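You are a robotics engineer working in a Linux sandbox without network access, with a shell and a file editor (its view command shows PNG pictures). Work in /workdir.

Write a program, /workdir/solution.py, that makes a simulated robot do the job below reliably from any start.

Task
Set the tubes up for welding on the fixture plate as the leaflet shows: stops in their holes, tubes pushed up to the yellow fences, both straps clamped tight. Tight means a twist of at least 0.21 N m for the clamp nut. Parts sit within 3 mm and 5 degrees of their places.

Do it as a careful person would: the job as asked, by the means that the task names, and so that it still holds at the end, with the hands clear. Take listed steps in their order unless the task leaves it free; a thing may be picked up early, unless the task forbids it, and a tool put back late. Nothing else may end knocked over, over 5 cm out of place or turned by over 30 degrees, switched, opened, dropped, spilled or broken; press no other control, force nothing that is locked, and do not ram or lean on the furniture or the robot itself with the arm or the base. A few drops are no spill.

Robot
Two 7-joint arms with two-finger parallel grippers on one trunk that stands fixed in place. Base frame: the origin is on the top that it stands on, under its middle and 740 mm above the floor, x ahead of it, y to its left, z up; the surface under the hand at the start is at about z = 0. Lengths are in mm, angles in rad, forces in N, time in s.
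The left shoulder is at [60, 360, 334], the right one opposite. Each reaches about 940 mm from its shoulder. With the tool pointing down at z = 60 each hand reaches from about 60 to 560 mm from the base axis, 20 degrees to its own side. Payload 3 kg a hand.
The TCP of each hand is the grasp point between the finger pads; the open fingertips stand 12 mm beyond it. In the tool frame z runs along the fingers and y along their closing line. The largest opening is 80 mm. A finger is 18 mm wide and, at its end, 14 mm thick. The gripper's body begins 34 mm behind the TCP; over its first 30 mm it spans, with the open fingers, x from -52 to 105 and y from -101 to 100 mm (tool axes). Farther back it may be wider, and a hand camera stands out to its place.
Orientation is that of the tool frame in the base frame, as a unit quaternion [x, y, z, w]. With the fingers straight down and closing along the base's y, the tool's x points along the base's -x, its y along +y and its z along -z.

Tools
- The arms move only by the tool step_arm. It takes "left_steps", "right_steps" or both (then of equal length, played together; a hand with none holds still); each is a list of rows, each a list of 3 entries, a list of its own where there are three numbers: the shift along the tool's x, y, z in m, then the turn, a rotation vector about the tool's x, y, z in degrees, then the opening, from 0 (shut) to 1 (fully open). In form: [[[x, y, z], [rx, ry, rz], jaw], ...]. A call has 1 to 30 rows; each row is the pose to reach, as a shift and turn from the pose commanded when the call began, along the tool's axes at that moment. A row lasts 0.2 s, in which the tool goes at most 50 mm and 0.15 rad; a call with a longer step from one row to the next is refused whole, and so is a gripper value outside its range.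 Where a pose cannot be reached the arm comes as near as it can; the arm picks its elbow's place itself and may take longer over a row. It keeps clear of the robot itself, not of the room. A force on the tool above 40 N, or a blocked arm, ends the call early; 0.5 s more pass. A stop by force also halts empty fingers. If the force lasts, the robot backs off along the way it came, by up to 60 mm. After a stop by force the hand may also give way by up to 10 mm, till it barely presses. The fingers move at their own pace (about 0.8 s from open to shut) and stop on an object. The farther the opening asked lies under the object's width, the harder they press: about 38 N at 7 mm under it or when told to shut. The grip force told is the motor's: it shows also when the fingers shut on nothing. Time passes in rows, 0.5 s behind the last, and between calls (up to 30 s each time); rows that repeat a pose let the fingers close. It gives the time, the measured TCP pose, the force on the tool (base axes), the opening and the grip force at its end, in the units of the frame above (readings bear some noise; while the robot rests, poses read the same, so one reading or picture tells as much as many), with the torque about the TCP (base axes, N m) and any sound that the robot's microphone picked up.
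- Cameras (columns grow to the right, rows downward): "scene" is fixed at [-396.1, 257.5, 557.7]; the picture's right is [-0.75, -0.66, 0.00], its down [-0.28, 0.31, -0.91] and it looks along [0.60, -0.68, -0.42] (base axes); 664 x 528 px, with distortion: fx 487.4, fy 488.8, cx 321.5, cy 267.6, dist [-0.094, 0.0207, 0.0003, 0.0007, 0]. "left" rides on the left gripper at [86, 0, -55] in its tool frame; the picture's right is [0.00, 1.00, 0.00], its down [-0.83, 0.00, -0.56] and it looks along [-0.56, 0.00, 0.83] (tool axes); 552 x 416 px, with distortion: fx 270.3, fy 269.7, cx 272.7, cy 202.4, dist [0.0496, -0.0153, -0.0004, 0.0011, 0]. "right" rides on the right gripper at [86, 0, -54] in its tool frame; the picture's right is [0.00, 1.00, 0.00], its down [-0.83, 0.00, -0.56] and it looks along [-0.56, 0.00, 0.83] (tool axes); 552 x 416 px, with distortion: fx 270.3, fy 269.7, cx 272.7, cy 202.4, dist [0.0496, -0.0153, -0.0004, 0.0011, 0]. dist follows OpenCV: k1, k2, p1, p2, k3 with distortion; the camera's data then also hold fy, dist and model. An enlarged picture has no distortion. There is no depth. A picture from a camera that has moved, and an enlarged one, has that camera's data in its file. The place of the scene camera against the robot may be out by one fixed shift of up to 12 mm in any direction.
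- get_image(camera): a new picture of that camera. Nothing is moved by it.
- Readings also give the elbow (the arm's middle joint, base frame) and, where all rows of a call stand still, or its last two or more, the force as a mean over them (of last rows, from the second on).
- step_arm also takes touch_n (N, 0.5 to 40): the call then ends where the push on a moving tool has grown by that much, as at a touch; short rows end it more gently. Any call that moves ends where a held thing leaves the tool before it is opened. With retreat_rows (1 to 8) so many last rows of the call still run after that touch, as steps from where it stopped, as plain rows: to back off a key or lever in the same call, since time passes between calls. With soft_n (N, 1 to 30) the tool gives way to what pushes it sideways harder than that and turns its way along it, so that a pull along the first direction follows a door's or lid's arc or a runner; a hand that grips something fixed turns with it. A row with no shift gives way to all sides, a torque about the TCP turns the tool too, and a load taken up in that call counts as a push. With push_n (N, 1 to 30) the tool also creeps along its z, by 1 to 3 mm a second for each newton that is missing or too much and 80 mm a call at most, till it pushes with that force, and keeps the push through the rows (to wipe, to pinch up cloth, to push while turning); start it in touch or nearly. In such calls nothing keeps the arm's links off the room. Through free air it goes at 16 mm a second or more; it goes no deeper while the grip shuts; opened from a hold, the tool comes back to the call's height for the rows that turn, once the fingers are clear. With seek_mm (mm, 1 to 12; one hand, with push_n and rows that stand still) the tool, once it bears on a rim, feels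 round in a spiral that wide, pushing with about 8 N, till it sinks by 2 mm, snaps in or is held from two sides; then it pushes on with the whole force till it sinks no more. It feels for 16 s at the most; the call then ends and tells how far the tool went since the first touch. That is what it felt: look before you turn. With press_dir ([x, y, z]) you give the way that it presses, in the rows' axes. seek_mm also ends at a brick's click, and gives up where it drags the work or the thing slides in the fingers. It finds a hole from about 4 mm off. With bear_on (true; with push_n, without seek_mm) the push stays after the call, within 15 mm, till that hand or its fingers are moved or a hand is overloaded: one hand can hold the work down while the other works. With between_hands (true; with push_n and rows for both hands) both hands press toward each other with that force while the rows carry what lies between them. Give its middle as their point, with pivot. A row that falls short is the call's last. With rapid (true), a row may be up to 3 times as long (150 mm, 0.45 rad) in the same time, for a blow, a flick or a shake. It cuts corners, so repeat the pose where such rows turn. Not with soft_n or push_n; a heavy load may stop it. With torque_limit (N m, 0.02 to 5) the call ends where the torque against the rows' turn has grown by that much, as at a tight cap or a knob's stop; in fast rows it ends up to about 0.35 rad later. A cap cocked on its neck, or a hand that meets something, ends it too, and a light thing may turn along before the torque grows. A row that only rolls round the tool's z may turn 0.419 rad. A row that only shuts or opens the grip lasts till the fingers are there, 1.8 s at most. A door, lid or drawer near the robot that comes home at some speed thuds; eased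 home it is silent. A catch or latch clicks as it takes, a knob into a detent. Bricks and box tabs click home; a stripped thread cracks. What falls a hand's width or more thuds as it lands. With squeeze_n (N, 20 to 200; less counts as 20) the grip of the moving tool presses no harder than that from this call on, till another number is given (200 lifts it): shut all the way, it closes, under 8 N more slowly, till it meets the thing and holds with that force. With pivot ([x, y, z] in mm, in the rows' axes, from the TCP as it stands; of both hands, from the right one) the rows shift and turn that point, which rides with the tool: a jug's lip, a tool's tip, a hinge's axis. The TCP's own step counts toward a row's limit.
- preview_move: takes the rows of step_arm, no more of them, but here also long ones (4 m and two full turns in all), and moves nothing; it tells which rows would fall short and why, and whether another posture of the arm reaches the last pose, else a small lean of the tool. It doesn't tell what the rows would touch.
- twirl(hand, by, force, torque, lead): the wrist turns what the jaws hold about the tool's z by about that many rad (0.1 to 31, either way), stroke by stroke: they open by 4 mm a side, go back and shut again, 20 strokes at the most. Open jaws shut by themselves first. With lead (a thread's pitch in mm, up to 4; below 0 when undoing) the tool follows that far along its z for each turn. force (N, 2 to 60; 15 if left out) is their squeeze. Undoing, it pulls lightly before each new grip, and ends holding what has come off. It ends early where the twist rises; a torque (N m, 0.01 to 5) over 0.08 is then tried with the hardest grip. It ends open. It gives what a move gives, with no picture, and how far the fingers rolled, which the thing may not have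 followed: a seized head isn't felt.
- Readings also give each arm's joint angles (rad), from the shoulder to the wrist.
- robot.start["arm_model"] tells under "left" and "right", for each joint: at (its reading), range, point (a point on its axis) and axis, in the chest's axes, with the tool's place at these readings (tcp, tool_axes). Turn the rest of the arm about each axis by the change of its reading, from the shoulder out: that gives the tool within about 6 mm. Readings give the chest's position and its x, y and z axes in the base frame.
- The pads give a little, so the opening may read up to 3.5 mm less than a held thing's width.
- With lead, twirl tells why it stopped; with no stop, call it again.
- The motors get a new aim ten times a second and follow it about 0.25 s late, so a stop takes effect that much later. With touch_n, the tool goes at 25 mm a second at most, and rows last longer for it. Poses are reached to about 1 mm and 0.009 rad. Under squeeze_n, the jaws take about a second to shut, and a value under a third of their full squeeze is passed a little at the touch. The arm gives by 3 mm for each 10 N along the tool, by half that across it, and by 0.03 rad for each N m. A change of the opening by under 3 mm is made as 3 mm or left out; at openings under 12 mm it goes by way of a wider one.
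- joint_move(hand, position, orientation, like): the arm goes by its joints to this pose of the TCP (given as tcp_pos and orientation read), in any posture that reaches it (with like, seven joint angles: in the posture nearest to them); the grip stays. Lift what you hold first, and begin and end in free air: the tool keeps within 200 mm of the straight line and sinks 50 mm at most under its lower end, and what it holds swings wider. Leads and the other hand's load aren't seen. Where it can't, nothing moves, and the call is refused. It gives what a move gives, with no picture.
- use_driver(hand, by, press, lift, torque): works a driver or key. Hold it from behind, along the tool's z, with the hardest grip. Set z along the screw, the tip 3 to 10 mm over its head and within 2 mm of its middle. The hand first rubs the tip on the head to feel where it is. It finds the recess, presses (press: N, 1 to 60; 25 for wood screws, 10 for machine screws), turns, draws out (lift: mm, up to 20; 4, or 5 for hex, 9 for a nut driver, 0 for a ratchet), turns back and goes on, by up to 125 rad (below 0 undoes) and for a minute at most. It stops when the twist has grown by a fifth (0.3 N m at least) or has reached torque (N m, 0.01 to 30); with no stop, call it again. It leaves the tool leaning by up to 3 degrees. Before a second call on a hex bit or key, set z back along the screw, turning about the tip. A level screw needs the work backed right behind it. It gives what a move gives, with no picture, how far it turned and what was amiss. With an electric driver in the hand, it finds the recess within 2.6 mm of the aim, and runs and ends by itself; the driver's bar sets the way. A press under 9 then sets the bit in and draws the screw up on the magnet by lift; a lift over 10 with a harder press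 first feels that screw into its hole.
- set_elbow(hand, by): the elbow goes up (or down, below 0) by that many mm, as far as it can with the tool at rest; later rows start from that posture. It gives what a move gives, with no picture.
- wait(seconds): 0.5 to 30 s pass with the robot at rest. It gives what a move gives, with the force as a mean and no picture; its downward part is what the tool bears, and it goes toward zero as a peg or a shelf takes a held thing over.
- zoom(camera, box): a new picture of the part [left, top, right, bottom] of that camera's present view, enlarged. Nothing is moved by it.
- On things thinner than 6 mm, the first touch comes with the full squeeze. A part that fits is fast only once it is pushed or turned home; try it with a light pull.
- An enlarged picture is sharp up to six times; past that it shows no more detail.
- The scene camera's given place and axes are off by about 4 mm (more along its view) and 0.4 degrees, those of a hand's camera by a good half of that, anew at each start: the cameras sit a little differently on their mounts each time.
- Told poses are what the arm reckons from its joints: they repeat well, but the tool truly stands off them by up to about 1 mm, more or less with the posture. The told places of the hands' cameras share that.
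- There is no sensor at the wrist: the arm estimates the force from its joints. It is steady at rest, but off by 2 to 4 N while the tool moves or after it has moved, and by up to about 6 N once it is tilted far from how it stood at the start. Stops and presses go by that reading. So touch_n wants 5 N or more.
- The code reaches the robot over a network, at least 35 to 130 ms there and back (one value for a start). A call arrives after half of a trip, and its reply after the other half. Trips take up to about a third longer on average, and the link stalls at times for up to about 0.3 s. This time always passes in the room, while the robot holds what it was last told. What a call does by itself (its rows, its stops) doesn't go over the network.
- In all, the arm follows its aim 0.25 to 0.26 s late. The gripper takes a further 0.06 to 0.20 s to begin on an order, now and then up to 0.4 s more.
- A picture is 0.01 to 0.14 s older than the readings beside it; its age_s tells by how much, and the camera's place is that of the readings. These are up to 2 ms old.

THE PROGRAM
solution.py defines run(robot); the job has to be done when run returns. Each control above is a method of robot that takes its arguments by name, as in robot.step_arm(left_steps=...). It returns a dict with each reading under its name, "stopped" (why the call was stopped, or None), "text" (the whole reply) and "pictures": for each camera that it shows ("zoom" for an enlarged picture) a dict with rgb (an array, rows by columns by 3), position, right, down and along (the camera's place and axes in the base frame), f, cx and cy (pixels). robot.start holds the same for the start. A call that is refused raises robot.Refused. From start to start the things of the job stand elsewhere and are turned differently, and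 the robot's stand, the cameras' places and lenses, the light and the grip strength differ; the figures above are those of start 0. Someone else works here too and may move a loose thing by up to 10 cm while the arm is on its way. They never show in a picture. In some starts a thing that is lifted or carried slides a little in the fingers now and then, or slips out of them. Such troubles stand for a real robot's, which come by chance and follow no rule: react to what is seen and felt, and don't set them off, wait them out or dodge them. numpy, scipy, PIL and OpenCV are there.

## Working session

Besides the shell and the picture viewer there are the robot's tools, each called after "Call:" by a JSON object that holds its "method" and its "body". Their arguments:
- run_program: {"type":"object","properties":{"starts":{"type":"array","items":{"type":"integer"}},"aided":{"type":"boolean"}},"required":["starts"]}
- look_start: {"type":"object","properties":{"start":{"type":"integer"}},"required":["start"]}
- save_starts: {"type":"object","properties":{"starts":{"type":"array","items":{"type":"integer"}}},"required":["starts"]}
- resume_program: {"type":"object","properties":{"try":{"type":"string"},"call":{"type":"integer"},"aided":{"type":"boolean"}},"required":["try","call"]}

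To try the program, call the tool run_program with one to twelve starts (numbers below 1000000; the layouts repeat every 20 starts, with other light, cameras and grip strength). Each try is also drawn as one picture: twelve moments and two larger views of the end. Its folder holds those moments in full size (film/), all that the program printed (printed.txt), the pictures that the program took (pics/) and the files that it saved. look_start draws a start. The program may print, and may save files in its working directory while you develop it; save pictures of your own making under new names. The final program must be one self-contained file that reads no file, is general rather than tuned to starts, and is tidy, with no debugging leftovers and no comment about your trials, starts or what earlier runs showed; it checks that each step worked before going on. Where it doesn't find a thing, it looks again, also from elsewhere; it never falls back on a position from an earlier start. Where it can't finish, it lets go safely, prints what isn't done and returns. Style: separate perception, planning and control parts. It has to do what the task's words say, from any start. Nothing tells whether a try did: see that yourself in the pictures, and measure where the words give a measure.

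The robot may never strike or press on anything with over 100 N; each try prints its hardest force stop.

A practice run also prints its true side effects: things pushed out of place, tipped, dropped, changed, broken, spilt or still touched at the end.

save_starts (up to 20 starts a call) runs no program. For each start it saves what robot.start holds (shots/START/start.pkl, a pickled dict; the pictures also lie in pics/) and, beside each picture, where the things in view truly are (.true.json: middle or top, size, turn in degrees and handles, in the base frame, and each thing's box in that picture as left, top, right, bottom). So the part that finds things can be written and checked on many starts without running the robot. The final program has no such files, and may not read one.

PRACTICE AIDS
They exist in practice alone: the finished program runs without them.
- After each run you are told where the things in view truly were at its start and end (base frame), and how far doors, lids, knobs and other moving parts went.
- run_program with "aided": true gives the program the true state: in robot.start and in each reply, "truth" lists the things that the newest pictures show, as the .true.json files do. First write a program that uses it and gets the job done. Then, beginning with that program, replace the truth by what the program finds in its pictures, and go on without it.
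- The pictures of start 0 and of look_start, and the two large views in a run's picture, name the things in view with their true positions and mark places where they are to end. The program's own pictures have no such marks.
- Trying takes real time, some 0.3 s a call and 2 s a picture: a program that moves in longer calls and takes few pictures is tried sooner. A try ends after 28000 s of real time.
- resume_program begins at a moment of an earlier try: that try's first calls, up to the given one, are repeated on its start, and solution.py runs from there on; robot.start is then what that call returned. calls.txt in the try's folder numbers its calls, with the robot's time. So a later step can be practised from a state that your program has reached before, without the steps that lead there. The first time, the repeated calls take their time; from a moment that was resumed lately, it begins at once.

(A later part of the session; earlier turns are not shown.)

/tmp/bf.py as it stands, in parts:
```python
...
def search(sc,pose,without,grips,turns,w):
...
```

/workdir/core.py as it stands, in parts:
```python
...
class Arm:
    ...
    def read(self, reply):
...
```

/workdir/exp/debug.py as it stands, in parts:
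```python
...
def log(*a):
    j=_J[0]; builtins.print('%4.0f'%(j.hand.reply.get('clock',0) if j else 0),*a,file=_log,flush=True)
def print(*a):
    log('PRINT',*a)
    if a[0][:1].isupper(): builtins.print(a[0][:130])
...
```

Call:
{"method": "run_program", "body": {"starts": [3,12,13,14,15,16,17,19,21,24,26,28], "aided": true}}

```text
start 3: the program ran to its end; ended at 2544 s after 1267 calls; force stops 2, the hardest at 40 N; side effects: none; picture: runs/057_start3/film.png
truly, at the start (base frame, mm): long tube middle [443.0, 79.0, 13.0], turned -2.0 degrees; long tube middle [472.0, -50.0, 13.0], turned -7.0 degrees; short tube middle [158.0, -92.0, 13.0], turned -14.0 degrees; short tube middle [493.0, -260.0, 13.0], turned 69.0 degrees; round stop middle [450.0, -452.0, 17.0], turned 46.0 degrees; clamp strap middle [439.0, -554.0, 6.0], turned -91.0 degrees; clamp strap middle [411.0, -603.0, 6.0], turned -89.0 degrees; clamp nut middle [490.0, -681.0, 6.0], turned 6.0 degrees; clamp nut middle [506.0, -503.0, 6.0], turned 158.0 degrees; welding leaflet middle [645.0, -382.0, 133.0], turned -89.0 degrees; rubber glide middle [486.0, 144.0, 6.0], turned -90.0 degrees; rubber glide middle [414.0, 144.0, 6.0], turned -90.0 degrees; knurled foot middle [331.0, 144.0, 24.0], turned -90.0 degrees
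truly, at the end (base frame, mm): long tube middle [241.0, -315.0, 33.0], turned -90.0 degrees; long tube middle [390.0, -315.0, 33.0], turned 90.0 degrees; short tube middle [316.0, -190.0, 33.0], turned 180.0 degrees; short tube middle [316.0, -290.0, 33.0], turned -180.0 degrees; short tube middle [316.0, -440.0, 33.0], turned 180.0 degrees; round stop middle [315.0, -465.0, 26.0], turned -65.0 degrees; round stop middle [315.0, -265.0, 26.0], turned 85.0 degrees; round stop middle [215.0, -215.0, 26.0], turned -167.0 degrees; round stop middle [215.0, -415.0, 26.0], turned 19.0 degrees; round stop middle [315.0, -315.0, 26.0], turned -24.0 degrees; round stop middle [315.0, -415.0, 26.0], turned -118.0 degrees; clamp strap middle [314.0, -214.0, 51.0], turned -92.0 degrees; clamp strap middle [315.0, -365.0, 51.0], turned 90.0 degrees; clamp nut middle [315.0, -365.0, 63.0], turned -84.0 degrees; clamp nut middle [315.0, -215.0, 63.0], turned -156.0 degrees; stop block middle [258.0, -622.0, 9.0], turned -92.0 degrees
DROP stop (299,-517,94.7 y174 p14)
Looking again: the stop is not in the fingers.
DROP stop (301,-461,107.3 y169 p6)
Looking again: the stop is not in the fingers.
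DROP short tube (378,-475,117.7 y179 p19)
Looking again: the short tube is not in the fingers.
DROP strap (528,-207,228.9 y23 p-49)
Looking again: the strap is not in the fingers.
Planning anew: the strap at (313, -214) was 1.2 mm and 15.5 degrees off.
The tubes are set up and both straps are clamped.

start 12: the program ran to its end; ended at 1907 s after 1005 calls; force stops 0; side effects: none; picture: runs/057_start12/film.png
truly, at the start (base frame, mm): long tube middle [368.0, -2.0, 13.0], turned -5.0 degrees; long tube middle [365.0, -60.0, 13.0], turned 0.0 degrees; short tube middle [435.0, -135.0, 13.0], turned 147.0 degrees; short tube middle [392.0, -700.0, 13.0], turned -1.0 degrees; round stop middle [343.0, -560.0, 17.0], turned -141.0 degrees; round stop middle [103.0, -669.0, 17.0], turned 175.0 degrees; round stop middle [96.0, -526.0, 17.0], turned 118.0 degrees; round stop middle [92.0, -621.0, 17.0], turned -36.0 degrees; round stop middle [175.0, -724.0, 17.0], turned 102.0 degrees; round stop middle [476.0, -747.0, 17.0], turned -174.0 degrees; clamp strap middle [425.0, -600.0, 6.0], turned -90.0 degrees; clamp strap middle [469.0, -653.0, 6.0], turned -91.0 degrees; clamp nut middle [498.0, -234.0, 6.0], turned 76.0 degrees; clamp nut middle [480.0, -454.0, 6.0], turned -165.0 degrees; rubber glide middle [486.0, 94.0, 6.0], turned -90.0 degrees; rubber glide middle [414.0, 94.0, 6.0], turned -90.0 degrees
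truly, at the end (base frame, mm): long tube middle [241.0, -365.0, 33.0], turned -90.0 degrees; long tube middle [390.0, -366.0, 33.0], turned -90.0 degrees; short tube middle [316.0, -341.0, 33.0], turned 180.0 degrees; short tube middle [316.0, -240.0, 33.0], turned 180.0 degrees; short tube middle [316.0, -490.0, 33.0], turned 0.0 degrees; round stop middle [215.0, -265.0, 26.0], turned 9.0 degrees; round stop middle [315.0, -365.0, 26.0], turned 68.0 degrees; round stop middle [215.0, -465.0, 26.0], turned 58.0 degrees; round stop middle [315.0, -465.0, 26.0], turned -136.0 degrees; round stop middle [315.0, -515.0, 26.0], turned 41.0 degrees; round stop middle [315.0, -315.0, 26.0], turned -38.0 degrees; clamp strap middle [315.0, -265.0, 51.0], turned -90.0 degrees; clamp strap middle [315.0, -415.0, 51.0], turned -90.0 degrees; clamp nut middle [315.0, -415.0, 63.0], turned 151.0 degrees; clamp nut middle [315.0, -265.0, 63.0], turned 94.0 degrees; stop block middle [260.0, -665.0, 9.0], turned -90.0 degrees
DROP stop (97,-654,117.3 y142 p14)
Looking again: the stop is not in the fingers.
DROP stop (456,-332,102.5 y12 p-18)
Looking again: the stop is not in the fingers.
DROP short tube (379,-118,152.4 y-3 p-22)
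Looking again: the short tube is not in the fingers.
DROP nut (518,-260,79.2 y5 p-10)
Looking again: the nut is not in the fingers.
Looking again: the fingers met something beside the nut at (539, -282).
The tubes are set up and both straps are clamped.

start 13: the program ran to its end; ended at 1977 s after 1013 calls; force stops 1, the hardest at 40 N; side effects: none; picture: runs/057_start13/film.png
truly, at the start (base frame, mm): long tube middle [410.0, -93.0, 13.0], turned -177.0 degrees; long tube middle [331.0, -152.0, 13.0], turned 3.0 degrees; short tube middle [210.0, -234.0, 13.0], turned -165.0 degrees; short tube middle [468.0, -215.0, 13.0], turned -178.0 degrees; short tube middle [459.0, -813.0, 13.0], turned 1.0 degrees; round stop middle [349.0, -833.0, 17.0], turned 28.0 degrees; round stop middle [497.0, -561.0, 17.0], turned -9.0 degrees; round stop middle [569.0, -852.0, 17.0], turned -17.0 degrees; round stop middle [407.0, -875.0, 17.0], turned -52.0 degrees; clamp strap middle [450.0, -710.0, 6.0], turned -92.0 degrees; clamp strap middle [464.0, -756.0, 6.0], turned -88.0 degrees; clamp nut middle [476.0, -662.0, 6.0], turned 80.0 degrees; clamp nut middle [503.0, -409.0, 6.0], turned 9.0 degrees; rubber glide middle [486.0, -6.0, 6.0], turned -90.0 degrees; rubber glide middle [486.0, 66.0, 6.0], turned -90.0 degrees; rubber glide middle [414.0, -6.0, 6.0], turned -90.0 degrees
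truly, at the end (base frame, mm): long tube middle [241.0, -465.0, 33.0], turned 90.0 degrees; long tube middle [390.0, -465.0, 33.0], turned 90.0 degrees; short tube middle [316.0, -440.0, 33.0], turned -180.0 degrees; short tube middle [316.0, -340.0, 33.0], turned 0.0 degrees; short tube middle [316.0, -589.0, 33.0], turned 180.0 degrees; round stop middle [315.0, -615.0, 26.0], turned 56.0 degrees; round stop middle [315.0, -415.0, 26.0], turned 133.0 degrees; round stop middle [215.0, -565.0, 26.0], turned -62.0 degrees; round stop middle [215.0, -365.0, 26.0], turned 127.0 degrees; round stop middle [315.0, -565.0, 26.0], turned 168.0 degrees; round stop middle [315.0, -465.0, 26.0], turned -37.0 degrees; clamp strap middle [315.0, -515.0, 51.0], turned 90.0 degrees; clamp strap middle [315.0, -365.0, 51.0], turned -90.0 degrees; clamp nut middle [315.0, -515.0, 63.0], turned 123.0 degrees; clamp nut middle [315.0, -365.0, 63.0], turned 77.0 degrees; stop block middle [260.0, -765.0, 9.0], turned -90.0 degrees
DROP stop (329,-571,146.1 y171 p7)
Looking again: the stop is not in the fingers.
Planning anew: the stop at (302, -586) lies otherwise than it seemed.
Looking again: the stop is not in the fingers.
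DROP long tube (379,-219,137.5 y45 p-10)
Looking again: the long tube is not in the fingers.
DROP strap (465,-709,103.6 y-70 p-24)
Looking again: the strap is not in the fingers.
Looking again: the strap at (463, -707) is no longer there.
DROP nut (464,-499,219.7 y-16 p-22)
Looking again: the nut is not in the fingers.
The tubes are set up and both straps are clamped.

start 14: the program ran to its end; ended at 2288 s after 1096 calls; force stops 0; side effects: none; picture: runs/057_start14/film.png
truly, at the start (base frame, mm): long tube middle [268.0, -80.0, 13.0], turned -2.0 degrees; short tube middle [267.0, -249.0, 13.0], turned -154.0 degrees; short tube middle [479.0, -347.0, 13.0], turned 66.0 degrees; short tube middle [490.0, -837.0, 13.0], turned -10.0 degrees; round stop middle [73.0, -869.0, 17.0], turned 178.0 degrees; round stop middle [381.0, -807.0, 17.0], turned 148.0 degrees; round stop middle [380.0, -749.0, 17.0], turned 33.0 degrees; round stop middle [233.0, -883.0, 17.0], turned -66.0 degrees; round stop middle [228.0, -661.0, 17.0], turned -55.0 degrees; round stop middle [169.0, -573.0, 17.0], turned -132.0 degrees; clamp strap middle [418.0, -695.0, 6.0], turned -90.0 degrees; clamp strap middle [107.0, -738.0, 6.0], turned 30.0 degrees; clamp nut middle [487.0, -523.0, 6.0], turned -20.0 degrees; clamp nut middle [493.0, -595.0, 6.0], turned -95.0 degrees; rubber glide middle [486.0, -6.0, 6.0], turned -90.0 degrees; rubber glide middle [414.0, -6.0, 6.0], turned -90.0 degrees
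truly, at the end (base frame, mm): long tube middle [241.0, -465.0, 33.0], turned 90.0 degrees; long tube middle [390.0, -465.0, 33.0], turned 90.0 degrees; short tube middle [316.0, -441.0, 33.0], turned -180.0 degrees; short tube middle [316.0, -340.0, 33.0], turned 180.0 degrees; short tube middle [316.0, -590.0, 33.0], turned 180.0 degrees; round stop middle [315.0, -465.0, 26.0], turned 115.0 degrees; round stop middle [315.0, -415.0, 26.0], turned -76.0 degrees; round stop middle [315.0, -615.0, 26.0], turned -147.0 degrees; round stop middle [315.0, -565.0, 26.0], turned 39.0 degrees; round stop middle [215.0, -365.0, 26.0], turned -8.0 degrees; round stop middle [215.0, -565.0, 26.0], turned -124.0 degrees; clamp strap middle [315.0, -515.0, 51.0], turned 90.0 degrees; clamp strap middle [316.0, -365.0, 51.0], turned -90.0 degrees; clamp nut middle [315.0, -365.0, 63.0], turned -139.0 degrees; clamp nut middle [315.0, -515.0, 63.0], turned -132.0 degrees; stop block middle [260.0, -765.0, 9.0], turned -90.0 degrees
DROP stop (457,-540,143.7 y-20 p-31)
Looking again: the stop is not in the fingers.
DROP long tube (337,-79,131.1 y150 p-16)
Looking again: the long tube is not in the fingers.
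DROP short tube (367,-424,106.7 y-175 p4)
Looking again: the short tube is not in the fingers.
Looking again: the short tube at (236, -404) is no longer there.
Looking again: the short tube at (241, -561) is no longer there.
Looking again: the short tube at (238, -553) is no longer there.
Looking again: the short tube at (315, -471) is no longer there.
Looking again: the short tube at (310, -348) is no longer there.
Looking again: the short tube at (311, -348) is no longer there.
DROP nut (493,-571,117.8 y-3 p-5)
Looking again: the nut is not in the fingers.
The tubes are set up and both straps are clamped.

start 15: the program ran to its end; ended at 2032 s after 1041 calls; force stops 0; side effects: none; picture: runs/057_start15/film.png
truly, at the start (base frame, mm): long tube middle [336.0, 3.0, 13.0], turned -6.0 degrees; long tube middle [428.0, -91.0, 13.0], turned 1.0 degrees; short tube middle [153.0, -152.0, 13.0], turned 51.0 degrees; short tube middle [494.0, -232.0, 13.0], turned -93.0 degrees; short tube middle [392.0, -731.0, 13.0], turned 164.0 degrees; round stop middle [234.0, -559.0, 17.0], turned -23.0 degrees; round stop middle [438.0, -497.0, 17.0], turned 86.0 degrees; round stop middle [492.0, -499.0, 17.0], turned -7.0 degrees; round stop middle [433.0, -583.0, 17.0], turned 92.0 degrees; round stop middle [469.0, -430.0, 12.0], turned -98.0 degrees; clamp strap middle [413.0, -647.0, 6.0], turned -82.0 degrees; clamp nut middle [501.0, -438.0, 6.0], turned -108.0 degrees; clamp nut middle [497.0, -360.0, 6.0], turned -158.0 degrees; welding leaflet middle [644.0, -345.0, 133.0], turned -89.0 degrees; rubber glide middle [486.0, 94.0, 6.0], turned -90.0 degrees; stop block middle [260.0, -665.0, 9.0], turned -90.0 degrees
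truly, at the end (base frame, mm): long tube middle [241.0, -365.0, 33.0], turned -90.0 degrees; long tube middle [390.0, -366.0, 33.0], turned -90.0 degrees; short tube middle [316.0, -240.0, 33.0], turned 180.0 degrees; short tube middle [316.0, -340.0, 33.0], turned 180.0 degrees; short tube middle [316.0, -490.0, 33.0], turned 0.0 degrees; round stop middle [215.0, -465.0, 26.0], turned 157.0 degrees; round stop middle [315.0, -315.0, 26.0], turned -155.0 degrees; round stop middle [315.0, -365.0, 26.0], turned 116.0 degrees; round stop middle [315.0, -465.0, 26.0], turned -83.0 degrees; round stop middle [215.0, -265.0, 26.0], turned -28.0 degrees; round stop middle [315.0, -515.0, 26.0], turned 140.0 degrees; clamp strap middle [315.0, -415.0, 51.0], turned -90.0 degrees; clamp strap middle [315.0, -265.0, 51.0], turned -90.0 degrees; clamp nut middle [315.0, -415.0, 63.0], turned -106.0 degrees; clamp nut middle [315.0, -265.0, 63.0], turned 90.0 degrees; stop block middle [260.0, -665.0, 9.0], turned -90.0 degrees
DROP stop (569,-464,162.6 y-3 p-26)
Looking again: the stop is not in the fingers.
DROP stop (564,6,112.4 y22 p7)
Looking again: the stop is not in the fingers.
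Looking again: the long tube at (429, -101) is no longer there.
DROP short tube (393,-683,93.4 y-10 p-16)
Looking again: the short tube is not in the fingers.
DROP nut (440,-512,121.1 y5 p-21)
Looking again: the nut is not in the fingers.
The tubes are set up and both straps are clamped.

start 16: the program ran to its end; ended at 1935 s after 994 calls; force stops 0; side effects: none; picture: runs/057_start16/film.png
truly, at the start (base frame, mm): long tube middle [300.0, 104.0, 13.0], turned 3.0 degrees; long tube middle [347.0, 46.0, 13.0], turned 1.0 degrees; short tube middle [115.0, -78.0, 13.0], turned -17.0 degrees; short tube middle [466.0, -88.0, 13.0], turned 97.0 degrees; short tube middle [453.0, -613.0, 13.0], turned 180.0 degrees; round stop middle [466.0, -360.0, 17.0], turned -94.0 degrees; round stop middle [338.0, -457.0, 17.0], turned -57.0 degrees; round stop middle [399.0, -658.0, 17.0], turned -145.0 degrees; round stop middle [179.0, -527.0, 17.0], turned 76.0 degrees; clamp strap middle [419.0, -511.0, 6.0], turned -93.0 degrees; clamp strap middle [414.0, -569.0, 6.0], turned -89.0 degrees; clamp nut middle [496.0, -422.0, 6.0], turned -22.0 degrees; clamp nut middle [473.0, -272.0, 6.0], turned -20.0 degrees; welding leaflet middle [644.0, -237.0, 133.0], turned -91.0 degrees; stop block middle [260.0, -565.0, 9.0], turned -90.0 degrees; rubber glide middle [486.0, 194.0, 6.0], turned -90.0 degrees
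truly, at the end (base frame, mm): long tube middle [241.0, -265.0, 33.0], turned -90.0 degrees; long tube middle [390.0, -265.0, 33.0], turned -90.0 degrees; short tube middle [316.0, -241.0, 33.0], turned -180.0 degrees; short tube middle [316.0, -140.0, 33.0], turned 180.0 degrees; short tube middle [315.0, -390.0, 33.0], turned 0.0 degrees; round stop middle [215.0, -165.0, 26.0], turned -49.0 degrees; round stop middle [315.0, -215.0, 26.0], turned -123.0 degrees; round stop middle [315.0, -365.0, 26.0], turned -52.0 degrees; round stop middle [315.0, -265.0, 26.0], turned 69.0 degrees; round stop middle [315.0, -415.0, 26.0], turned -9.0 degrees; round stop middle [215.0, -365.0, 26.0], turned 31.0 degrees; clamp strap middle [314.0, -164.0, 51.0], turned 90.0 degrees; clamp strap middle [314.0, -314.0, 51.0], turned -90.0 degrees; clamp nut middle [315.0, -315.0, 63.0], turned 172.0 degrees; clamp nut middle [315.0, -165.0, 63.0], turned -126.0 degrees; stop block middle [260.0, -565.0, 9.0], turned -90.0 degrees
Looking again: the stop at (399, -659) is no longer there.
Looking again: the stop is not in the fingers.
DROP long tube (378,-16,82.9 y165 p1)
Looking again: the long tube is not in the fingers.
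DROP long tube (260,-252,96.2 y-95 p1)
Looking again: the long tube is not in the fingers.
DROP short tube (354,-231,114.5 y33 p19)
Looking again: the short tube is not in the fingers.
DROP nut (414,-389,121.7 y-48 p-16)
Looking again: the nut is not in the fingers.
The tubes are set up and both straps are clamped.

start 17: the program ran to its end; ended at 1708 s after 894 calls; force stops 0; side effects: none; picture: runs/057_start17/film.png
truly, at the start (base frame, mm): long tube middle [347.0, -69.0, 13.0], turned -2.0 degrees; long tube middle [275.0, -159.0, 13.0], turned 0.0 degrees; short tube middle [476.0, -416.0, 13.0], turned -112.0 degrees; short tube middle [323.0, -248.0, 13.0], turned -47.0 degrees; short tube middle [424.0, -806.0, 13.0], turned -2.0 degrees; round stop middle [368.0, -875.0, 17.0], turned 176.0 degrees; round stop middle [471.0, -656.0, 17.0], turned -114.0 degrees; round stop middle [177.0, -678.0, 17.0], turned -34.0 degrees; round stop middle [613.0, -806.0, 17.0], turned 143.0 degrees; round stop middle [225.0, -876.0, 17.0], turned 139.0 degrees; round stop middle [122.0, -566.0, 17.0], turned 19.0 degrees; clamp strap middle [425.0, -700.0, 6.0], turned -90.0 degrees; clamp strap middle [420.0, -752.0, 6.0], turned -81.0 degrees; clamp nut middle [458.0, -534.0, 6.0], turned 93.0 degrees; clamp nut middle [473.0, -583.0, 6.0], turned -98.0 degrees; rubber glide middle [486.0, -6.0, 6.0], turned -90.0 degrees
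truly, at the end (base frame, mm): long tube middle [241.0, -465.0, 33.0], turned -90.0 degrees; long tube middle [390.0, -465.0, 33.0], turned 90.0 degrees; short tube middle [316.0, -440.0, 33.0], turned 0.0 degrees; short tube middle [316.0, -340.0, 33.0], turned 0.0 degrees; short tube middle [316.0, -590.0, 33.0], turned 180.0 degrees; round stop middle [315.0, -465.0, 26.0], turned -171.0 degrees; round stop middle [215.0, -565.0, 26.0], turned -130.0 degrees; round stop middle [215.0, -365.0, 26.0], turned 86.0 degrees; round stop middle [315.0, -415.0, 26.0], turned 157.0 degrees; round stop middle [315.0, -615.0, 26.0], turned -86.0 degrees; round stop middle [315.0, -565.0, 26.0], turned -22.0 degrees; clamp strap middle [316.0, -515.0, 51.0], turned -90.0 degrees; clamp strap middle [315.0, -366.0, 51.0], turned -90.0 degrees; clamp nut middle [315.0, -515.0, 63.0], turned -41.0 degrees; clamp nut middle [315.0, -365.0, 63.0], turned 101.0 degrees; stop block middle [260.0, -765.0, 9.0], turned -90.0 degrees
DROP stop (310,-413,92.8 y32 p2)
Looking again: the stop is not in the fingers.
DROP strap (443,-709,79.1 y-19 p-9)
Looking again: the strap is not in the fingers.
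DROP nut (426,-479,111.7 y-84 p-18)
Looking again: the nut is not in the fingers.
DROP nut (413,-540,132.4 y-85 p11)
Looking again: the nut is not in the fingers.
The tubes are set up and both straps are clamped.

start 19: the program ran to its end; ended at 1985 s after 961 calls; force stops 0; side effects: none; picture: runs/057_start19/film.png
truly, at the start (base frame, mm): long tube middle [469.0, -81.0, 13.0], turned 0.0 degrees; long tube middle [231.0, -180.0, 13.0], turned -15.0 degrees; short tube middle [293.0, -270.0, 13.0], turned 5.0 degrees; short tube middle [446.0, -225.0, 13.0], turned 8.0 degrees; short tube middle [394.0, -848.0, 13.0], turned 165.0 degrees; round stop middle [270.0, -661.0, 17.0], turned -70.0 degrees; round stop middle [137.0, -619.0, 17.0], turned -23.0 degrees; round stop middle [210.0, -877.0, 17.0], turned -74.0 degrees; round stop middle [143.0, -435.0, 12.0], turned 93.0 degrees; round stop middle [623.0, -782.0, 17.0], turned -128.0 degrees; round stop middle [137.0, -794.0, 17.0], turned -163.0 degrees; clamp strap middle [423.0, -688.0, 6.0], turned -95.0 degrees; clamp strap middle [462.0, -760.0, 6.0], turned -87.0 degrees; clamp nut middle [475.0, -449.0, 6.0], turned -176.0 degrees; clamp nut middle [458.0, -526.0, 6.0], turned 73.0 degrees; rubber glide middle [486.0, -6.0, 6.0], turned -90.0 degrees
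truly, at the end (base frame, mm): long tube middle [390.0, -465.0, 33.0], turned -90.0 degrees; long tube middle [241.0, -465.0, 33.0], turned 90.0 degrees; short tube middle [316.0, -439.0, 33.0], turned 0.0 degrees; short tube middle [316.0, -340.0, 33.0], turned 0.0 degrees; short tube middle [316.0, -590.0, 33.0], turned 0.0 degrees; round stop middle [215.0, -365.0, 26.0], turned -25.0 degrees; round stop middle [315.0, -415.0, 26.0], turned 5.0 degrees; round stop middle [315.0, -565.0, 26.0], turned 28.0 degrees; round stop middle [315.0, -615.0, 26.0], turned 100.0 degrees; round stop middle [315.0, -465.0, 26.0], turned -146.0 degrees; round stop middle [215.0, -565.0, 26.0], turned -43.0 degrees; clamp strap middle [316.0, -365.0, 51.0], turned -90.0 degrees; clamp strap middle [315.0, -515.0, 51.0], turned 90.0 degrees; clamp nut middle [315.0, -365.0, 63.0], turned -120.0 degrees; clamp nut middle [315.0, -515.0, 63.0], turned -16.0 degrees; stop block middle [260.0, -765.0, 9.0], turned -90.0 degrees
DROP long tube (579,-27,150.1 y132 p34)
Looking again: the long tube is not in the fingers.
Looking again: the long tube is not in the fingers.
DROP long tube (559,-245,235.2 y58 p-32)
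Looking again: the long tube is not in the fingers.
DROP long tube (317,-523,130.5 y-75 p-18)
Looking again: the long tube is not in the fingers.
DROP short tube (434,-214,91.0 y-11 p-10)
Looking again: the short tube is not in the fingers.
Looking again: the short tube sits askew in the fingers.
Looking again: the nut is not in the fingers.
The tubes are set up and both straps are clamped.

start 21: the program ran to its end; ended at 1806 s after 905 calls; force stops 0; side effects: none; picture: runs/057_start21/film.png
truly, at the start (base frame, mm): long tube middle [525.0, -3.0, 13.0], turned -178.0 degrees; long tube middle [365.0, -60.0, 13.0], turned 0.0 degrees; short tube middle [184.0, -111.0, 13.0], turned -179.0 degrees; short tube middle [371.0, -148.0, 13.0], turned -24.0 degrees; short tube middle [398.0, -722.0, 13.0], turned -36.0 degrees; round stop middle [381.0, -640.0, 17.0], turned 90.0 degrees; round stop middle [82.0, -707.0, 17.0], turned -3.0 degrees; round stop middle [291.0, -769.0, 17.0], turned 176.0 degrees; round stop middle [475.0, -364.0, 17.0], turned 6.0 degrees; round stop middle [340.0, -574.0, 12.0], turned 2.0 degrees; round stop middle [97.0, -564.0, 17.0], turned 12.0 degrees; clamp strap middle [425.0, -601.0, 6.0], turned -89.0 degrees; clamp strap middle [502.0, -648.0, 6.0], turned -89.0 degrees; clamp nut middle [464.0, -277.0, 6.0], turned -140.0 degrees; clamp nut middle [471.0, -506.0, 6.0], turned 43.0 degrees; stop block middle [260.0, -665.0, 9.0], turned -90.0 degrees
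truly, at the end (base frame, mm): long tube middle [241.0, -365.0, 33.0], turned -90.0 degrees; long tube middle [390.0, -365.0, 33.0], turned -90.0 degrees; short tube middle [316.0, -340.0, 33.0], turned -180.0 degrees; short tube middle [316.0, -240.0, 33.0], turned 180.0 degrees; short tube middle [316.0, -489.0, 33.0], turned 180.0 degrees; round stop middle [215.0, -465.0, 26.0], turned 0.0 degrees; round stop middle [315.0, -315.0, 26.0], turned 147.0 degrees; round stop middle [315.0, -465.0, 26.0], turned -52.0 degrees; round stop middle [215.0, -265.0, 26.0], turned -111.0 degrees; round stop middle [315.0, -515.0, 26.0], turned 96.0 degrees; round stop middle [315.0, -365.0, 26.0], turned 72.0 degrees; clamp strap middle [314.0, -264.0, 51.0], turned -90.0 degrees; clamp strap middle [315.0, -415.0, 51.0], turned -90.0 degrees; clamp nut middle [315.0, -265.0, 63.0], turned 145.0 degrees; clamp nut middle [315.0, -415.0, 63.0], turned 26.0 degrees; stop block middle [260.0, -665.0, 9.0], turned -90.0 degrees
DROP stop (381,-598,97.2 y136 p18)
Looking again: the stop is not in the fingers.
DROP short tube (500,-583,137.7 y65 p-33)
Looking again: the short tube is not in the fingers.
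DROP strap (448,-558,151.9 y2 p-28)
Looking again: the strap is not in the fingers.
DROP nut (426,-315,120.6 y-59 p-17)
Looking again: the nut is not in the fingers.
The tubes are set up and both straps are clamped.

start 24: the program ran to its end; ended at 2121 s after 1022 calls; force stops 0; side effects: none; picture: runs/057_start24/film.png
truly, at the start (base frame, mm): long tube middle [341.0, -199.0, 13.0], turned -5.0 degrees; long tube middle [365.0, -260.0, 13.0], turned 0.0 degrees; short tube middle [297.0, -352.0, 13.0], turned 8.0 degrees; short tube middle [484.0, -421.0, 13.0], turned -94.0 degrees; short tube middle [478.0, -823.0, 13.0], turned 9.0 degrees; round stop middle [165.0, -470.0, 17.0], turned 124.0 degrees; round stop middle [442.0, -677.0, 17.0], turned -75.0 degrees; round stop middle [583.0, -907.0, 17.0], turned 21.0 degrees; round stop middle [100.0, -530.0, 17.0], turned 119.0 degrees; round stop middle [96.0, -789.0, 17.0], turned -29.0 degrees; round stop middle [418.0, -982.0, 17.0], turned 156.0 degrees; clamp strap middle [266.0, -755.0, 6.0], turned -90.0 degrees; clamp strap middle [93.0, -656.0, 6.0], turned 12.0 degrees; clamp nut middle [448.0, -323.0, 6.0], turned -10.0 degrees; clamp nut middle [490.0, -581.0, 6.0], turned 43.0 degrees; rubber glide middle [486.0, -34.0, 6.0], turned -90.0 degrees
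truly, at the end (base frame, mm): long tube middle [241.0, -565.0, 33.0], turned -90.0 degrees; long tube middle [390.0, -565.0, 33.0], turned -90.0 degrees; short tube middle [316.0, -440.0, 33.0], turned 180.0 degrees; short tube middle [316.0, -690.0, 33.0], turned 0.0 degrees; short tube middle [316.0, -539.0, 33.0], turned -180.0 degrees; round stop middle [315.0, -715.0, 26.0], turned 0.0 degrees; round stop middle [215.0, -665.0, 26.0], turned -75.0 degrees; round stop middle [315.0, -565.0, 26.0], turned 126.0 degrees; round stop middle [315.0, -515.0, 26.0], turned -120.0 degrees; round stop middle [215.0, -465.0, 26.0], turned 106.0 degrees; round stop middle [315.0, -665.0, 26.0], turned -98.0 degrees; clamp strap middle [316.0, -615.0, 51.0], turned 90.0 degrees; clamp strap middle [315.0, -465.0, 51.0], turned 90.0 degrees; clamp nut middle [315.0, -465.0, 63.0], turned -110.0 degrees; clamp nut middle [315.0, -615.0, 63.0], turned 30.0 degrees; stop block middle [260.0, -865.0, 9.0], turned -90.0 degrees
DROP stop (440,-717,175.4 y10 p-31)
Looking again: the stop is not in the fingers.
DROP long tube (393,-457,123.5 y125 p9)
Looking again: the long tube is not in the fingers.
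DROP strap (289,-679,124.0 y-4 p-4)
Looking again: the strap is not in the fingers.
Looking again: the short tube at (555, -714) is no longer there.
DROP nut (520,-617,190.3 y-16 p-42)
Looking again: the nut is not in the fingers.
The tubes are set up and both straps are clamped.

start 26: the program ran to its end; ended at 2250 s after 1124 calls; force stops 1, the hardest at 114 N; side effects: none; picture: runs/057_start26/film.png
truly, at the start (base frame, mm): long tube middle [308.0, -92.0, 13.0], turned -5.0 degrees; long tube middle [277.0, -167.0, 13.0], turned -176.0 degrees; short tube middle [343.0, -259.0, 13.0], turned 145.0 degrees; short tube middle [477.0, -391.0, 13.0], turned 56.0 degrees; round stop middle [560.0, -742.0, 17.0], turned 32.0 degrees; round stop middle [335.0, -711.0, 17.0], turned 22.0 degrees; round stop middle [221.0, -881.0, 17.0], turned -41.0 degrees; round stop middle [499.0, -692.0, 17.0], turned -125.0 degrees; round stop middle [398.0, -711.0, 17.0], turned -71.0 degrees; round stop middle [151.0, -484.0, 17.0], turned -16.0 degrees; clamp strap middle [445.0, -634.0, 6.0], turned -1.0 degrees; clamp strap middle [438.0, -824.0, 6.0], turned -71.0 degrees; clamp nut middle [495.0, -494.0, 6.0], turned 4.0 degrees; clamp nut middle [508.0, -628.0, 6.0], turned 115.0 degrees; rubber glide middle [486.0, -6.0, 6.0], turned -90.0 degrees; rubber glide middle [486.0, 66.0, 6.0], turned -90.0 degrees
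truly, at the end (base frame, mm): long tube middle [390.0, -465.0, 33.0], turned -90.0 degrees; long tube middle [241.0, -465.0, 33.0], turned 90.0 degrees; short tube middle [316.0, -340.0, 33.0], turned 0.0 degrees; short tube middle [316.0, -590.0, 33.0], turned 180.0 degrees; short tube middle [316.0, -441.0, 33.0], turned 0.0 degrees; round stop middle [315.0, -565.0, 26.0], turned -43.0 degrees; round stop middle [215.0, -565.0, 26.0], turned 22.0 degrees; round stop middle [315.0, -615.0, 26.0], turned 79.0 degrees; round stop middle [315.0, -465.0, 26.0], turned 40.0 degrees; round stop middle [315.0, -415.0, 26.0], turned -38.0 degrees; round stop middle [215.0, -365.0, 26.0], turned -46.0 degrees; clamp strap middle [316.0, -364.0, 51.0], turned 90.0 degrees; clamp strap middle [315.0, -515.0, 51.0], turned 90.0 degrees; clamp nut middle [315.0, -365.0, 63.0], turned -125.0 degrees; clamp nut middle [315.0, -515.0, 63.0], turned 70.0 degrees; stop block middle [260.0, -765.0, 9.0], turned -90.0 degrees
DROP long tube (345,-477,154.9 y-81 p-17)
Looking again: the long tube is not in the fingers.
Looking again: the long tube at (346, -626) is no longer there.
Planning anew: there is less room for the hand than it seemed.
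Looking again: the short tube sits askew in the fingers.
Looking again: the strap at (445, -632) is no longer there.
DROP strap (561,-266,238.3 y15 p-59)
Looking again: the strap is not in the fingers.
Looking again: the strap is not in the fingers.
Looking again: the strap is not in the fingers.
DROP nut (515,-480,82.0 y-30 p-10)
Looking again: the nut is not in the fingers.
Looking again: the nut sits askew in the fingers.
Looking again: the nut is not in the fingers.
Planning anew: what had to make way goes back first.
Looking again: the fingers met something beside the nut at (359, -385).
The tubes are set up and both straps are clamped.

start 28: the program ran to its end; ended at 1792 s after 820 calls; force stops 0; side effects: none; picture: runs/057_start28/film.png
truly, at the start (base frame, mm): long tube middle [274.0, -77.0, 13.0], turned -4.0 degrees; long tube middle [424.0, -150.0, 13.0], turned -1.0 degrees; short tube middle [476.0, -257.0, 13.0], turned -90.0 degrees; short tube middle [517.0, -815.0, 13.0], turned 176.0 degrees; round stop middle [437.0, -503.0, 17.0], turned -78.0 degrees; round stop middle [468.0, -653.0, 17.0], turned 28.0 degrees; round stop middle [125.0, -576.0, 17.0], turned -82.0 degrees; round stop middle [112.0, -798.0, 17.0], turned -98.0 degrees; round stop middle [96.0, -621.0, 17.0], turned -3.0 degrees; round stop middle [159.0, -690.0, 17.0], turned 73.0 degrees; clamp strap middle [472.0, -713.0, 6.0], turned -87.0 degrees; clamp strap middle [412.0, -763.0, 6.0], turned -92.0 degrees; clamp nut middle [310.0, -255.0, 6.0], turned -17.0 degrees; clamp nut middle [450.0, -563.0, 6.0], turned -80.0 degrees; rubber glide middle [486.0, -6.0, 6.0], turned -90.0 degrees; stop block middle [260.0, -765.0, 9.0],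 turned -90.0 degrees
truly, at the end (base frame, mm): long tube middle [241.0, -465.0, 33.0], turned -90.0 degrees; long tube middle [390.0, -465.0, 33.0], turned 90.0 degrees; short tube middle [316.0, -340.0, 33.0], turned 0.0 degrees; short tube middle [316.0, -439.0, 33.0], turned 180.0 degrees; short tube middle [316.0, -590.0, 33.0], turned 0.0 degrees; round stop middle [315.0, -565.0, 26.0], turned -48.0 degrees; round stop middle [315.0, -415.0, 26.0], turned 45.0 degrees; round stop middle [315.0, -465.0, 26.0], turned -67.0 degrees; round stop middle [215.0, -365.0, 26.0], turned -172.0 degrees; round stop middle [215.0, -565.0, 26.0], turned -3.0 degrees; round stop middle [315.0, -615.0, 26.0], turned 93.0 degrees; clamp strap middle [472.0, -713.0, 6.0], turned -87.0 degrees; clamp strap middle [326.0, -439.0, 51.0], turned -81.0 degrees; clamp nut middle [310.0, -255.0, 6.0], turned -17.0 degrees; clamp nut middle [450.0, -563.0, 6.0], turned -80.0 degrees; knurled foot middle [259.0, -6.0, 24.0], turned -90.0 degrees
Looking again: the stop at (159, -690) is no longer there.
DROP long tube (443,-184,91.3 y13 p-3)
Looking again: the long tube is not in the fingers.
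DROP strap (326,-440,107.8 y6 p-10)
Looking again: the strap is not in the fingers.
Looking again: the fingers met something beside the long tube at (241, -465).
Looking again: the long tube at (241, -465) does not go back to its stops.
Looking again: the fingers met something beside the long tube at (241, -465).
Looking again: the long tube at (241, -464) does not go back to its stops.
Looking again: the fingers met something beside the long tube at (241, -465).
Looking again: the long tube at (241, -465) does not go back to its stops.
Looking again: the fingers met something beside the long tube at (241, -465).
Looking again: the long tube at (241, -464) does not go back to its stops.
Looking again: the fingers met something beside the long tube at (241, -465).
Looking again: the long tube at (241, -465) does not go back to its stops.
The job is not finished: the attempts with the long tube have run out.
Not done: push back (long tube), put in (short tube), look over (long tube), push home (long tube), check (long tube), put in (str
```

```bash
cd /workdir && grep -n "passed its limit\|114" runs/057_start26/log.txt | cut -c1-260; n=$(grep -n "passed its limit" runs/057_start26/log.txt | head -1 | cut -d: -f1); sed -n "$((n-22)),$((n+10))p" runs/057_start26/log.txt | cut -c1-230
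```

```text
92: 410   play False [ 347.43 -490.06   57.58] want [ 345.69 -625.51   51.89] F [ 0.1 -0.5  0.3] in row 7 : passed its limit at 114 N (the readings are from after the stop)
93: 410   drawn [  1.73 135.45   0.19] F [ 0.1 -0.5  0.3] in row 7 : passed its limit at 114 N (the readings are from after the stop)
257:1140   swing False [-0.47  0.32 -0.23  2.31 -0.19  0.69 -0.74] [-0.46  0.32 -0.24  2.31 -0.19  0.69 -0.74] stopped (right hand): the held thing left the tool; the commanded pose is now the measured one
258:1142 PRINT Looking again: the strap is not in the fingers.
259:1162   review v114 True lo(-0.4,-0.1,0.1) lo(-0.9,0.4,0.0) sh(0.8,0.2,0.2) sh(0.6,1.0,0.0) sh(0.8,0.9,0.0) st(-1.3,0.8,0.5)
260:1162 stock v114 106s [0, 0, 0, 1, 2] plate [ 364.37 -363.89   19.69] clutter []
 317   inspect v28 long tube [-21.07  -0.46  -0.  ] deg -0.43
 317 shove {} 0.0 the long tube at (369, -464) [21.06 -0.12  0.  ] (339,-439,38.7 y179 p0) cost 1.3
 327   descend gap -0.0 off [-0.01  0.11] cmd [ 0.   -0.01  0.2 ] deg 0.44 F [ 0.8 -1.7  2.6] 
 330   play True [ 368.32 -438.27   38.94] want [ 369.9  -439.1    38.69] F [-6.  -2.4  0.9] 
 336   settle v29 long tube m 1.00 s 1.00 d [-0.67  0.45  0.  ] at [ 389.4  -463.51   32.19] e 1.00
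 336   shift [-0.32  0.33]
 336   inspect v29 long tube [-0.35 -0.5   0.  ] deg 0.06
 336 == put_in long tube [-123.5  -99.5   12.5] ck8
 336 pick the long tube at (276, -165) cost 0.0 0.3 0.7 (276,-165,19.7 y3 p0) -> (261,-473,39.7 y-89 p0) open 41.0 41.0
 341   settle v30 long tube m 1.00 s 0.78 d [ 1.9  -1.29  0.  ] at [ 278.28 -166.62   12.19] e 1.00
 346   descend gap -0.5 off [0.17 0.46] cmd [0.32 0.15 0.1 ] deg 0.19 F [ 0.4 -0.8  0.7] 
 349   picked w 25.1 F [ 0.9 -1.9 -4.6]
 353 DROP long tube (345,-477,154.9 y-81 p-17)
 358 PRINT Looking again: the long tube is not in the fingers.
 381   review v36 True lo(-1.0,-0.3,0.2)
 381 stock v36 21s [0, 1, 3, 2, 2] plate [ 364.37 -363.89   19.69] clutter []
 381 ODD the long tube at (348, -475) [ 347.93 -474.87   32.19] [ 0. -0.  1.]
 381 == put_in long tube [-123.5  -99.5   12.5] ck9
 381 freeing the long tube at (348, -475) Stroke the long tube at (348, -475) 12s
 381 drag the long tube at (348, -475) [  -1.5  -149.99    0.  ] (348,-475,56.7 y0 p0) cost 0.6
 402   settle v37 long tube m 1.00 s 0.95 d [-0.2  -0.65  0.  ] at [ 347.73 -475.52   32.19] e 1.00
 407   descend gap 0.7 off [0.19 0.24] cmd [-0.1  -0.14 -0.01] deg 0.32 F [-0.2  0.4  3.2] 
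 410   play False [ 347.43 -490.06   57.58] want [ 345.69 -625.51   51.89] F [ 0.1 -0.5  0.3] in row 7 : passed its limit at 114 N (the readings are from after the stop)
 410   drawn [  1.73 135.45   0.19] F [ 0.1 -0.5  0.3] in row 7 : passed its limit at 114 N (the readings are from after the stop)
 414   settle v38 long tube m 0.44 s 0.95 d [ 0.51 -1.84  0.  ] at [ 346.2  -627.35   32.19] e 0.14
 414 PRINT Looking again: the long tube at (346, -626) is no longer there.
 440   review v44 True lo(-1.0,-0.2,0.2)
 440 stock v44 23s [0, 1, 3, 2, 2] plate [ 364.37 -363.89   19.69] clutter []
 440 ODD the long tube at (348, -484) [ 348.28 -483.79   32.19] [ 0. -0.  1.]
 440 == put_in long tube [-123.5  -99.5   12.5] ck10
 440 freeing the long tube at (348, -484) Stroke the long tube at (348, -484) 8s
 440 drag the long tube at (348, -484) [  -1.21 -119.99    0.  ] (348,-484,56.7 y0 p0) cost 0.5
 471   settle v45 long tube m 1.00 s 0.94 d [-0.33 -0.86  0.  ] at [ 347.95 -484.65   32.19] e 1.00
```

```bash
cd /workdir && n=$(grep -n "DROP strap" runs/057_start28/log.txt | head -1 | cut -d: -f1); sed -n "$((n)),$((n+28))p" runs/057_start28/log.txt | cut -c1-200
```

```text
 823 DROP strap (326,-440,107.8 y6 p-10)
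 828 PRINT Looking again: the strap is not in the fingers.
 858   review v78 False lo(-1.1,-0.4,0.0) lo(-0.9,-0.3,0.0) sh(-0.1,0.2,0.1) sh(-0.0,0.7,0.0)
 858 stock v78 228s [0, 0, 0, 2, 1] plate [ 365.05 -364.88   20.18] clutter [[-34.0, -654.0, 62.0]]
 858 MISS short tube [316.0, -439.0, 33.0] -180.0 0 [20.0, 45.0] [ 315.89 -339.18   32.68] [-0.  0.  1.]
 858 MISS clamp nut [310.0, -255.0, 6.0] -17.0 0 [0.0, 12.0] [ 449.81 -562.83    6.18] [0. 0. 1.]
 858 ODD the strap at (326, -439) [ 326.04 -439.39   51.18] [ 0. -0.  1.]
 908   review v84 True lo(-0.4,-0.3,0.1) lo(-0.6,-0.3,0.1) sh(0.1,-0.3,0.1) sh(-0.1,0.6,0.1)
 908 stock v84 126s [0, 0, 0, 2, 2] plate [ 365.05 -364.88   20.18] clutter [[-34.0, -654.0, 62.0]]
 908 MISS short tube [316.0, -439.0, 33.0] -180.0 0 [20.0, 45.0] [ 316.09 -339.7    32.68] [-0.  0.  1.]
 908 ODD the strap at (326, -439) [ 326.19 -439.21   51.18] [ 0. -0.  1.]
 942   settle v85 long tube m 0.99 s 0.92 d [-0.23 -0.01  0.  ] at [ 389.99 -464.64   32.68] e 1.00
 942   shift [ 0.06 -0.05]
 942   inspect v85 long tube [-0.69 -0.23  0.  ] deg 0.13
 944   settle v86 long tube m 0.99 s 0.88 d [0.25 0.26 0.  ] at [ 241.29 -464.53   32.68] e 1.00
 944   shift [0.23 0.14]
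 944   inspect v86 long tube [-0.56 -0.2   0.  ] deg -0.11
 944 shove {'firmly': False} 66 the long tube at (241, -465) [-1.04 -0.   -0.  ] (272,-464,39.2 y-179 p0) cost 2.3
 953   play False [ 271.92 -464.19   57.47] want [ 271.65 -464.45   43.18] F [ 3.4 -0.5  4.4] in row 12 : changed by as much as was asked
 954   play False [ 271.92 -463.89   57.37] want [ 271.65 -464.45   43.18] F [3.2 1.9 5.9] in row 2 : changed by as much as was asked
 954   descend gap 18.2 off [0.27 0.56] cmd [ 0.27  0.56 18.2 ] deg 0.62 F [3.2 1.9 5.9] in row 2 : changed by as much as was asked
 954 PRINT Looking again: the fingers met something beside the long tube at (241, -465).
 981   review v92 True lo(-0.8,-0.2,0.3) lo(-0.9,-0.1,0.1) sh(-0.0,-0.0,0.1) sh(-0.0,0.9,0.1)
 981 stock v92 113s [0, 0, 1, 2, 2] plate [ 365.05 -364.88   20.18] clutter []
 981 MISS short tube [316.0, -439.0, 33.0] -180.0 0 [20.0, 45.0] [ 241.77 -377.17   52.68] [-0. -0.  1.]
 981 ODD the strap at (326, -439) [ 326.17 -438.97   51.18] [ 0. -0.  1.]
 981 ODD the short tube at (242, -377) [ 241.77 -377.17   52.68] [-0. -0.  1.]
1016   settle v93 long tube m 1.00 s 0.51 d [-0.02 -0.53 -0.  ] at [ 240.7  -465.15   32.68] e 1.00
1016   shift [-0.6   0.02]
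```

```bash
cd /workdir && cat > tools/stops.py <<'EOF'
import glob,re,sys,collections
n=collections.Counter()
for f in sorted(glob.glob('runs/0*/log.txt')):
    if int(f[5:8])<int(sys.argv[1]): continue
    L=open(f).read().split('\n'); ctx=''; last=None
    for l in L:
        m=re.match(r'\s*\d+ (drag|shove|pick|rake|== tighten)',l)
        if m: ctx=l; n[m[1]+(' '+re.search(r'the (\w+)',l)[1] if m[1]=='drag' else '')]+=1
        m=re.search(r'(in row \d+)? ?: passed its limit at (\d+) N',l)
        if m and l[:4]!=last:
            last=l[:4]
            if int(m[2])>=int(sys.argv[2]): print(f[5:-8],m[2],m[1],re.sub(r'\s+',' ',ctx)[:110])
            n['stop in '+ctx.split()[1]]+=1
print(n)
EOF
python3 tools/stops.py 38 44
```

```text
045_start163 46 in row 6  978 drag the short tube at (383, -713) [ 64.37 135.49 0. ] (383,-715,40.2 y-85 p-22) cost 6.3
046_start155 367 in row 9 1196 == tighten
046_start155 63 in row 2 1547 pick the strap at (314, -415) cost 1.4 0.3 0.3 (295,-401,59.1 y-35 p0) -> (291,-415,59.1 y0 p0) open 38.0
046_start155 46 in row 3 1547 pick the strap at (314, -415) cost 1.4 0.3 0.3 (295,-401,59.1 y-35 p0) -> (291,-415,59.1 y0 p0) open 38.0
046_start155 55 in row 2 1600 pick the strap at (315, -414) cost 1.4 0.3 0.3 (295,-400,59.1 y-35 p0) -> (291,-415,59.1 y0 p0) open 38.0
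046_start155 54 in row 2 1666 pick the strap at (315, -414) cost 1.4 0.3 0.3 (296,-400,59.1 y-35 p0) -> (291,-415,59.1 y0 p0) open 38.0
046_start155 50 in row 3 1768 pick the strap at (314, -415) cost 1.4 0.2 0.3 (333,-429,60.6 y-36 p-3) -> (291,-415,59.1 y179 p0) open 3
046_start155 56 in row 3 1768 pick the strap at (314, -415) cost 1.4 0.2 0.3 (333,-429,60.6 y-36 p-3) -> (291,-415,59.1 y179 p0) open 3
046_start155 67 in row 2 1835 pick the strap at (315, -414) cost 1.4 0.3 0.3 (296,-400,59.1 y-35 p0) -> (291,-415,59.1 y0 p0) open 38.0
046_start155 59 in row 2 1893 pick the strap at (315, -414) cost 1.4 0.3 0.3 (295,-400,59.1 y-35 p0) -> (291,-415,59.1 y0 p0) open 38.0
046_start155 44 in row 2 1950 pick the strap at (316, -414) cost 1.4 0.2 0.3 (296,-401,60.1 y-35 p1) -> (291,-415,59.1 y0 p0) open 38.0
046_start155 50 in row 5 1950 pick the strap at (316, -414) cost 1.4 0.2 0.3 (296,-401,60.1 y-35 p1) -> (291,-415,59.1 y0 p0) open 38.0
046_start155 49 in row 3 2005 pick the strap at (315, -415) cost 1.4 0.3 0.3 (295,-401,59.1 y-35 p0) -> (291,-415,59.1 y0 p0) open 38.0
046_start155 54 in row 2 2073 pick the strap at (315, -414) cost 1.4 0.3 0.3 (296,-400,59.1 y-35 p0) -> (291,-415,59.1 y0 p0) open 38.0
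055_start10 49 in row 3 1406 == tighten
055_start10 50 in row 4 1406 == tighten
055_start6 49 in row 2 1721 == tighten
057_start26 114 in row 7  381 drag the long tube at (348, -475) [ -1.5 -149.99 0. ] (348,-475,56.7 y0 p0) cost 0.6
Counter({'pick': 2288, 'shove': 773, '== tighten': 249, 'drag short': 112, 'rake': 38, 'drag strap': 36, 'drag long': 16, 'stop in ==': 15, 'stop in pick': 15, 'stop in drag': 15, 'stop in shove': 7, 'drag stop': 2, 'drag nut': 2})
```

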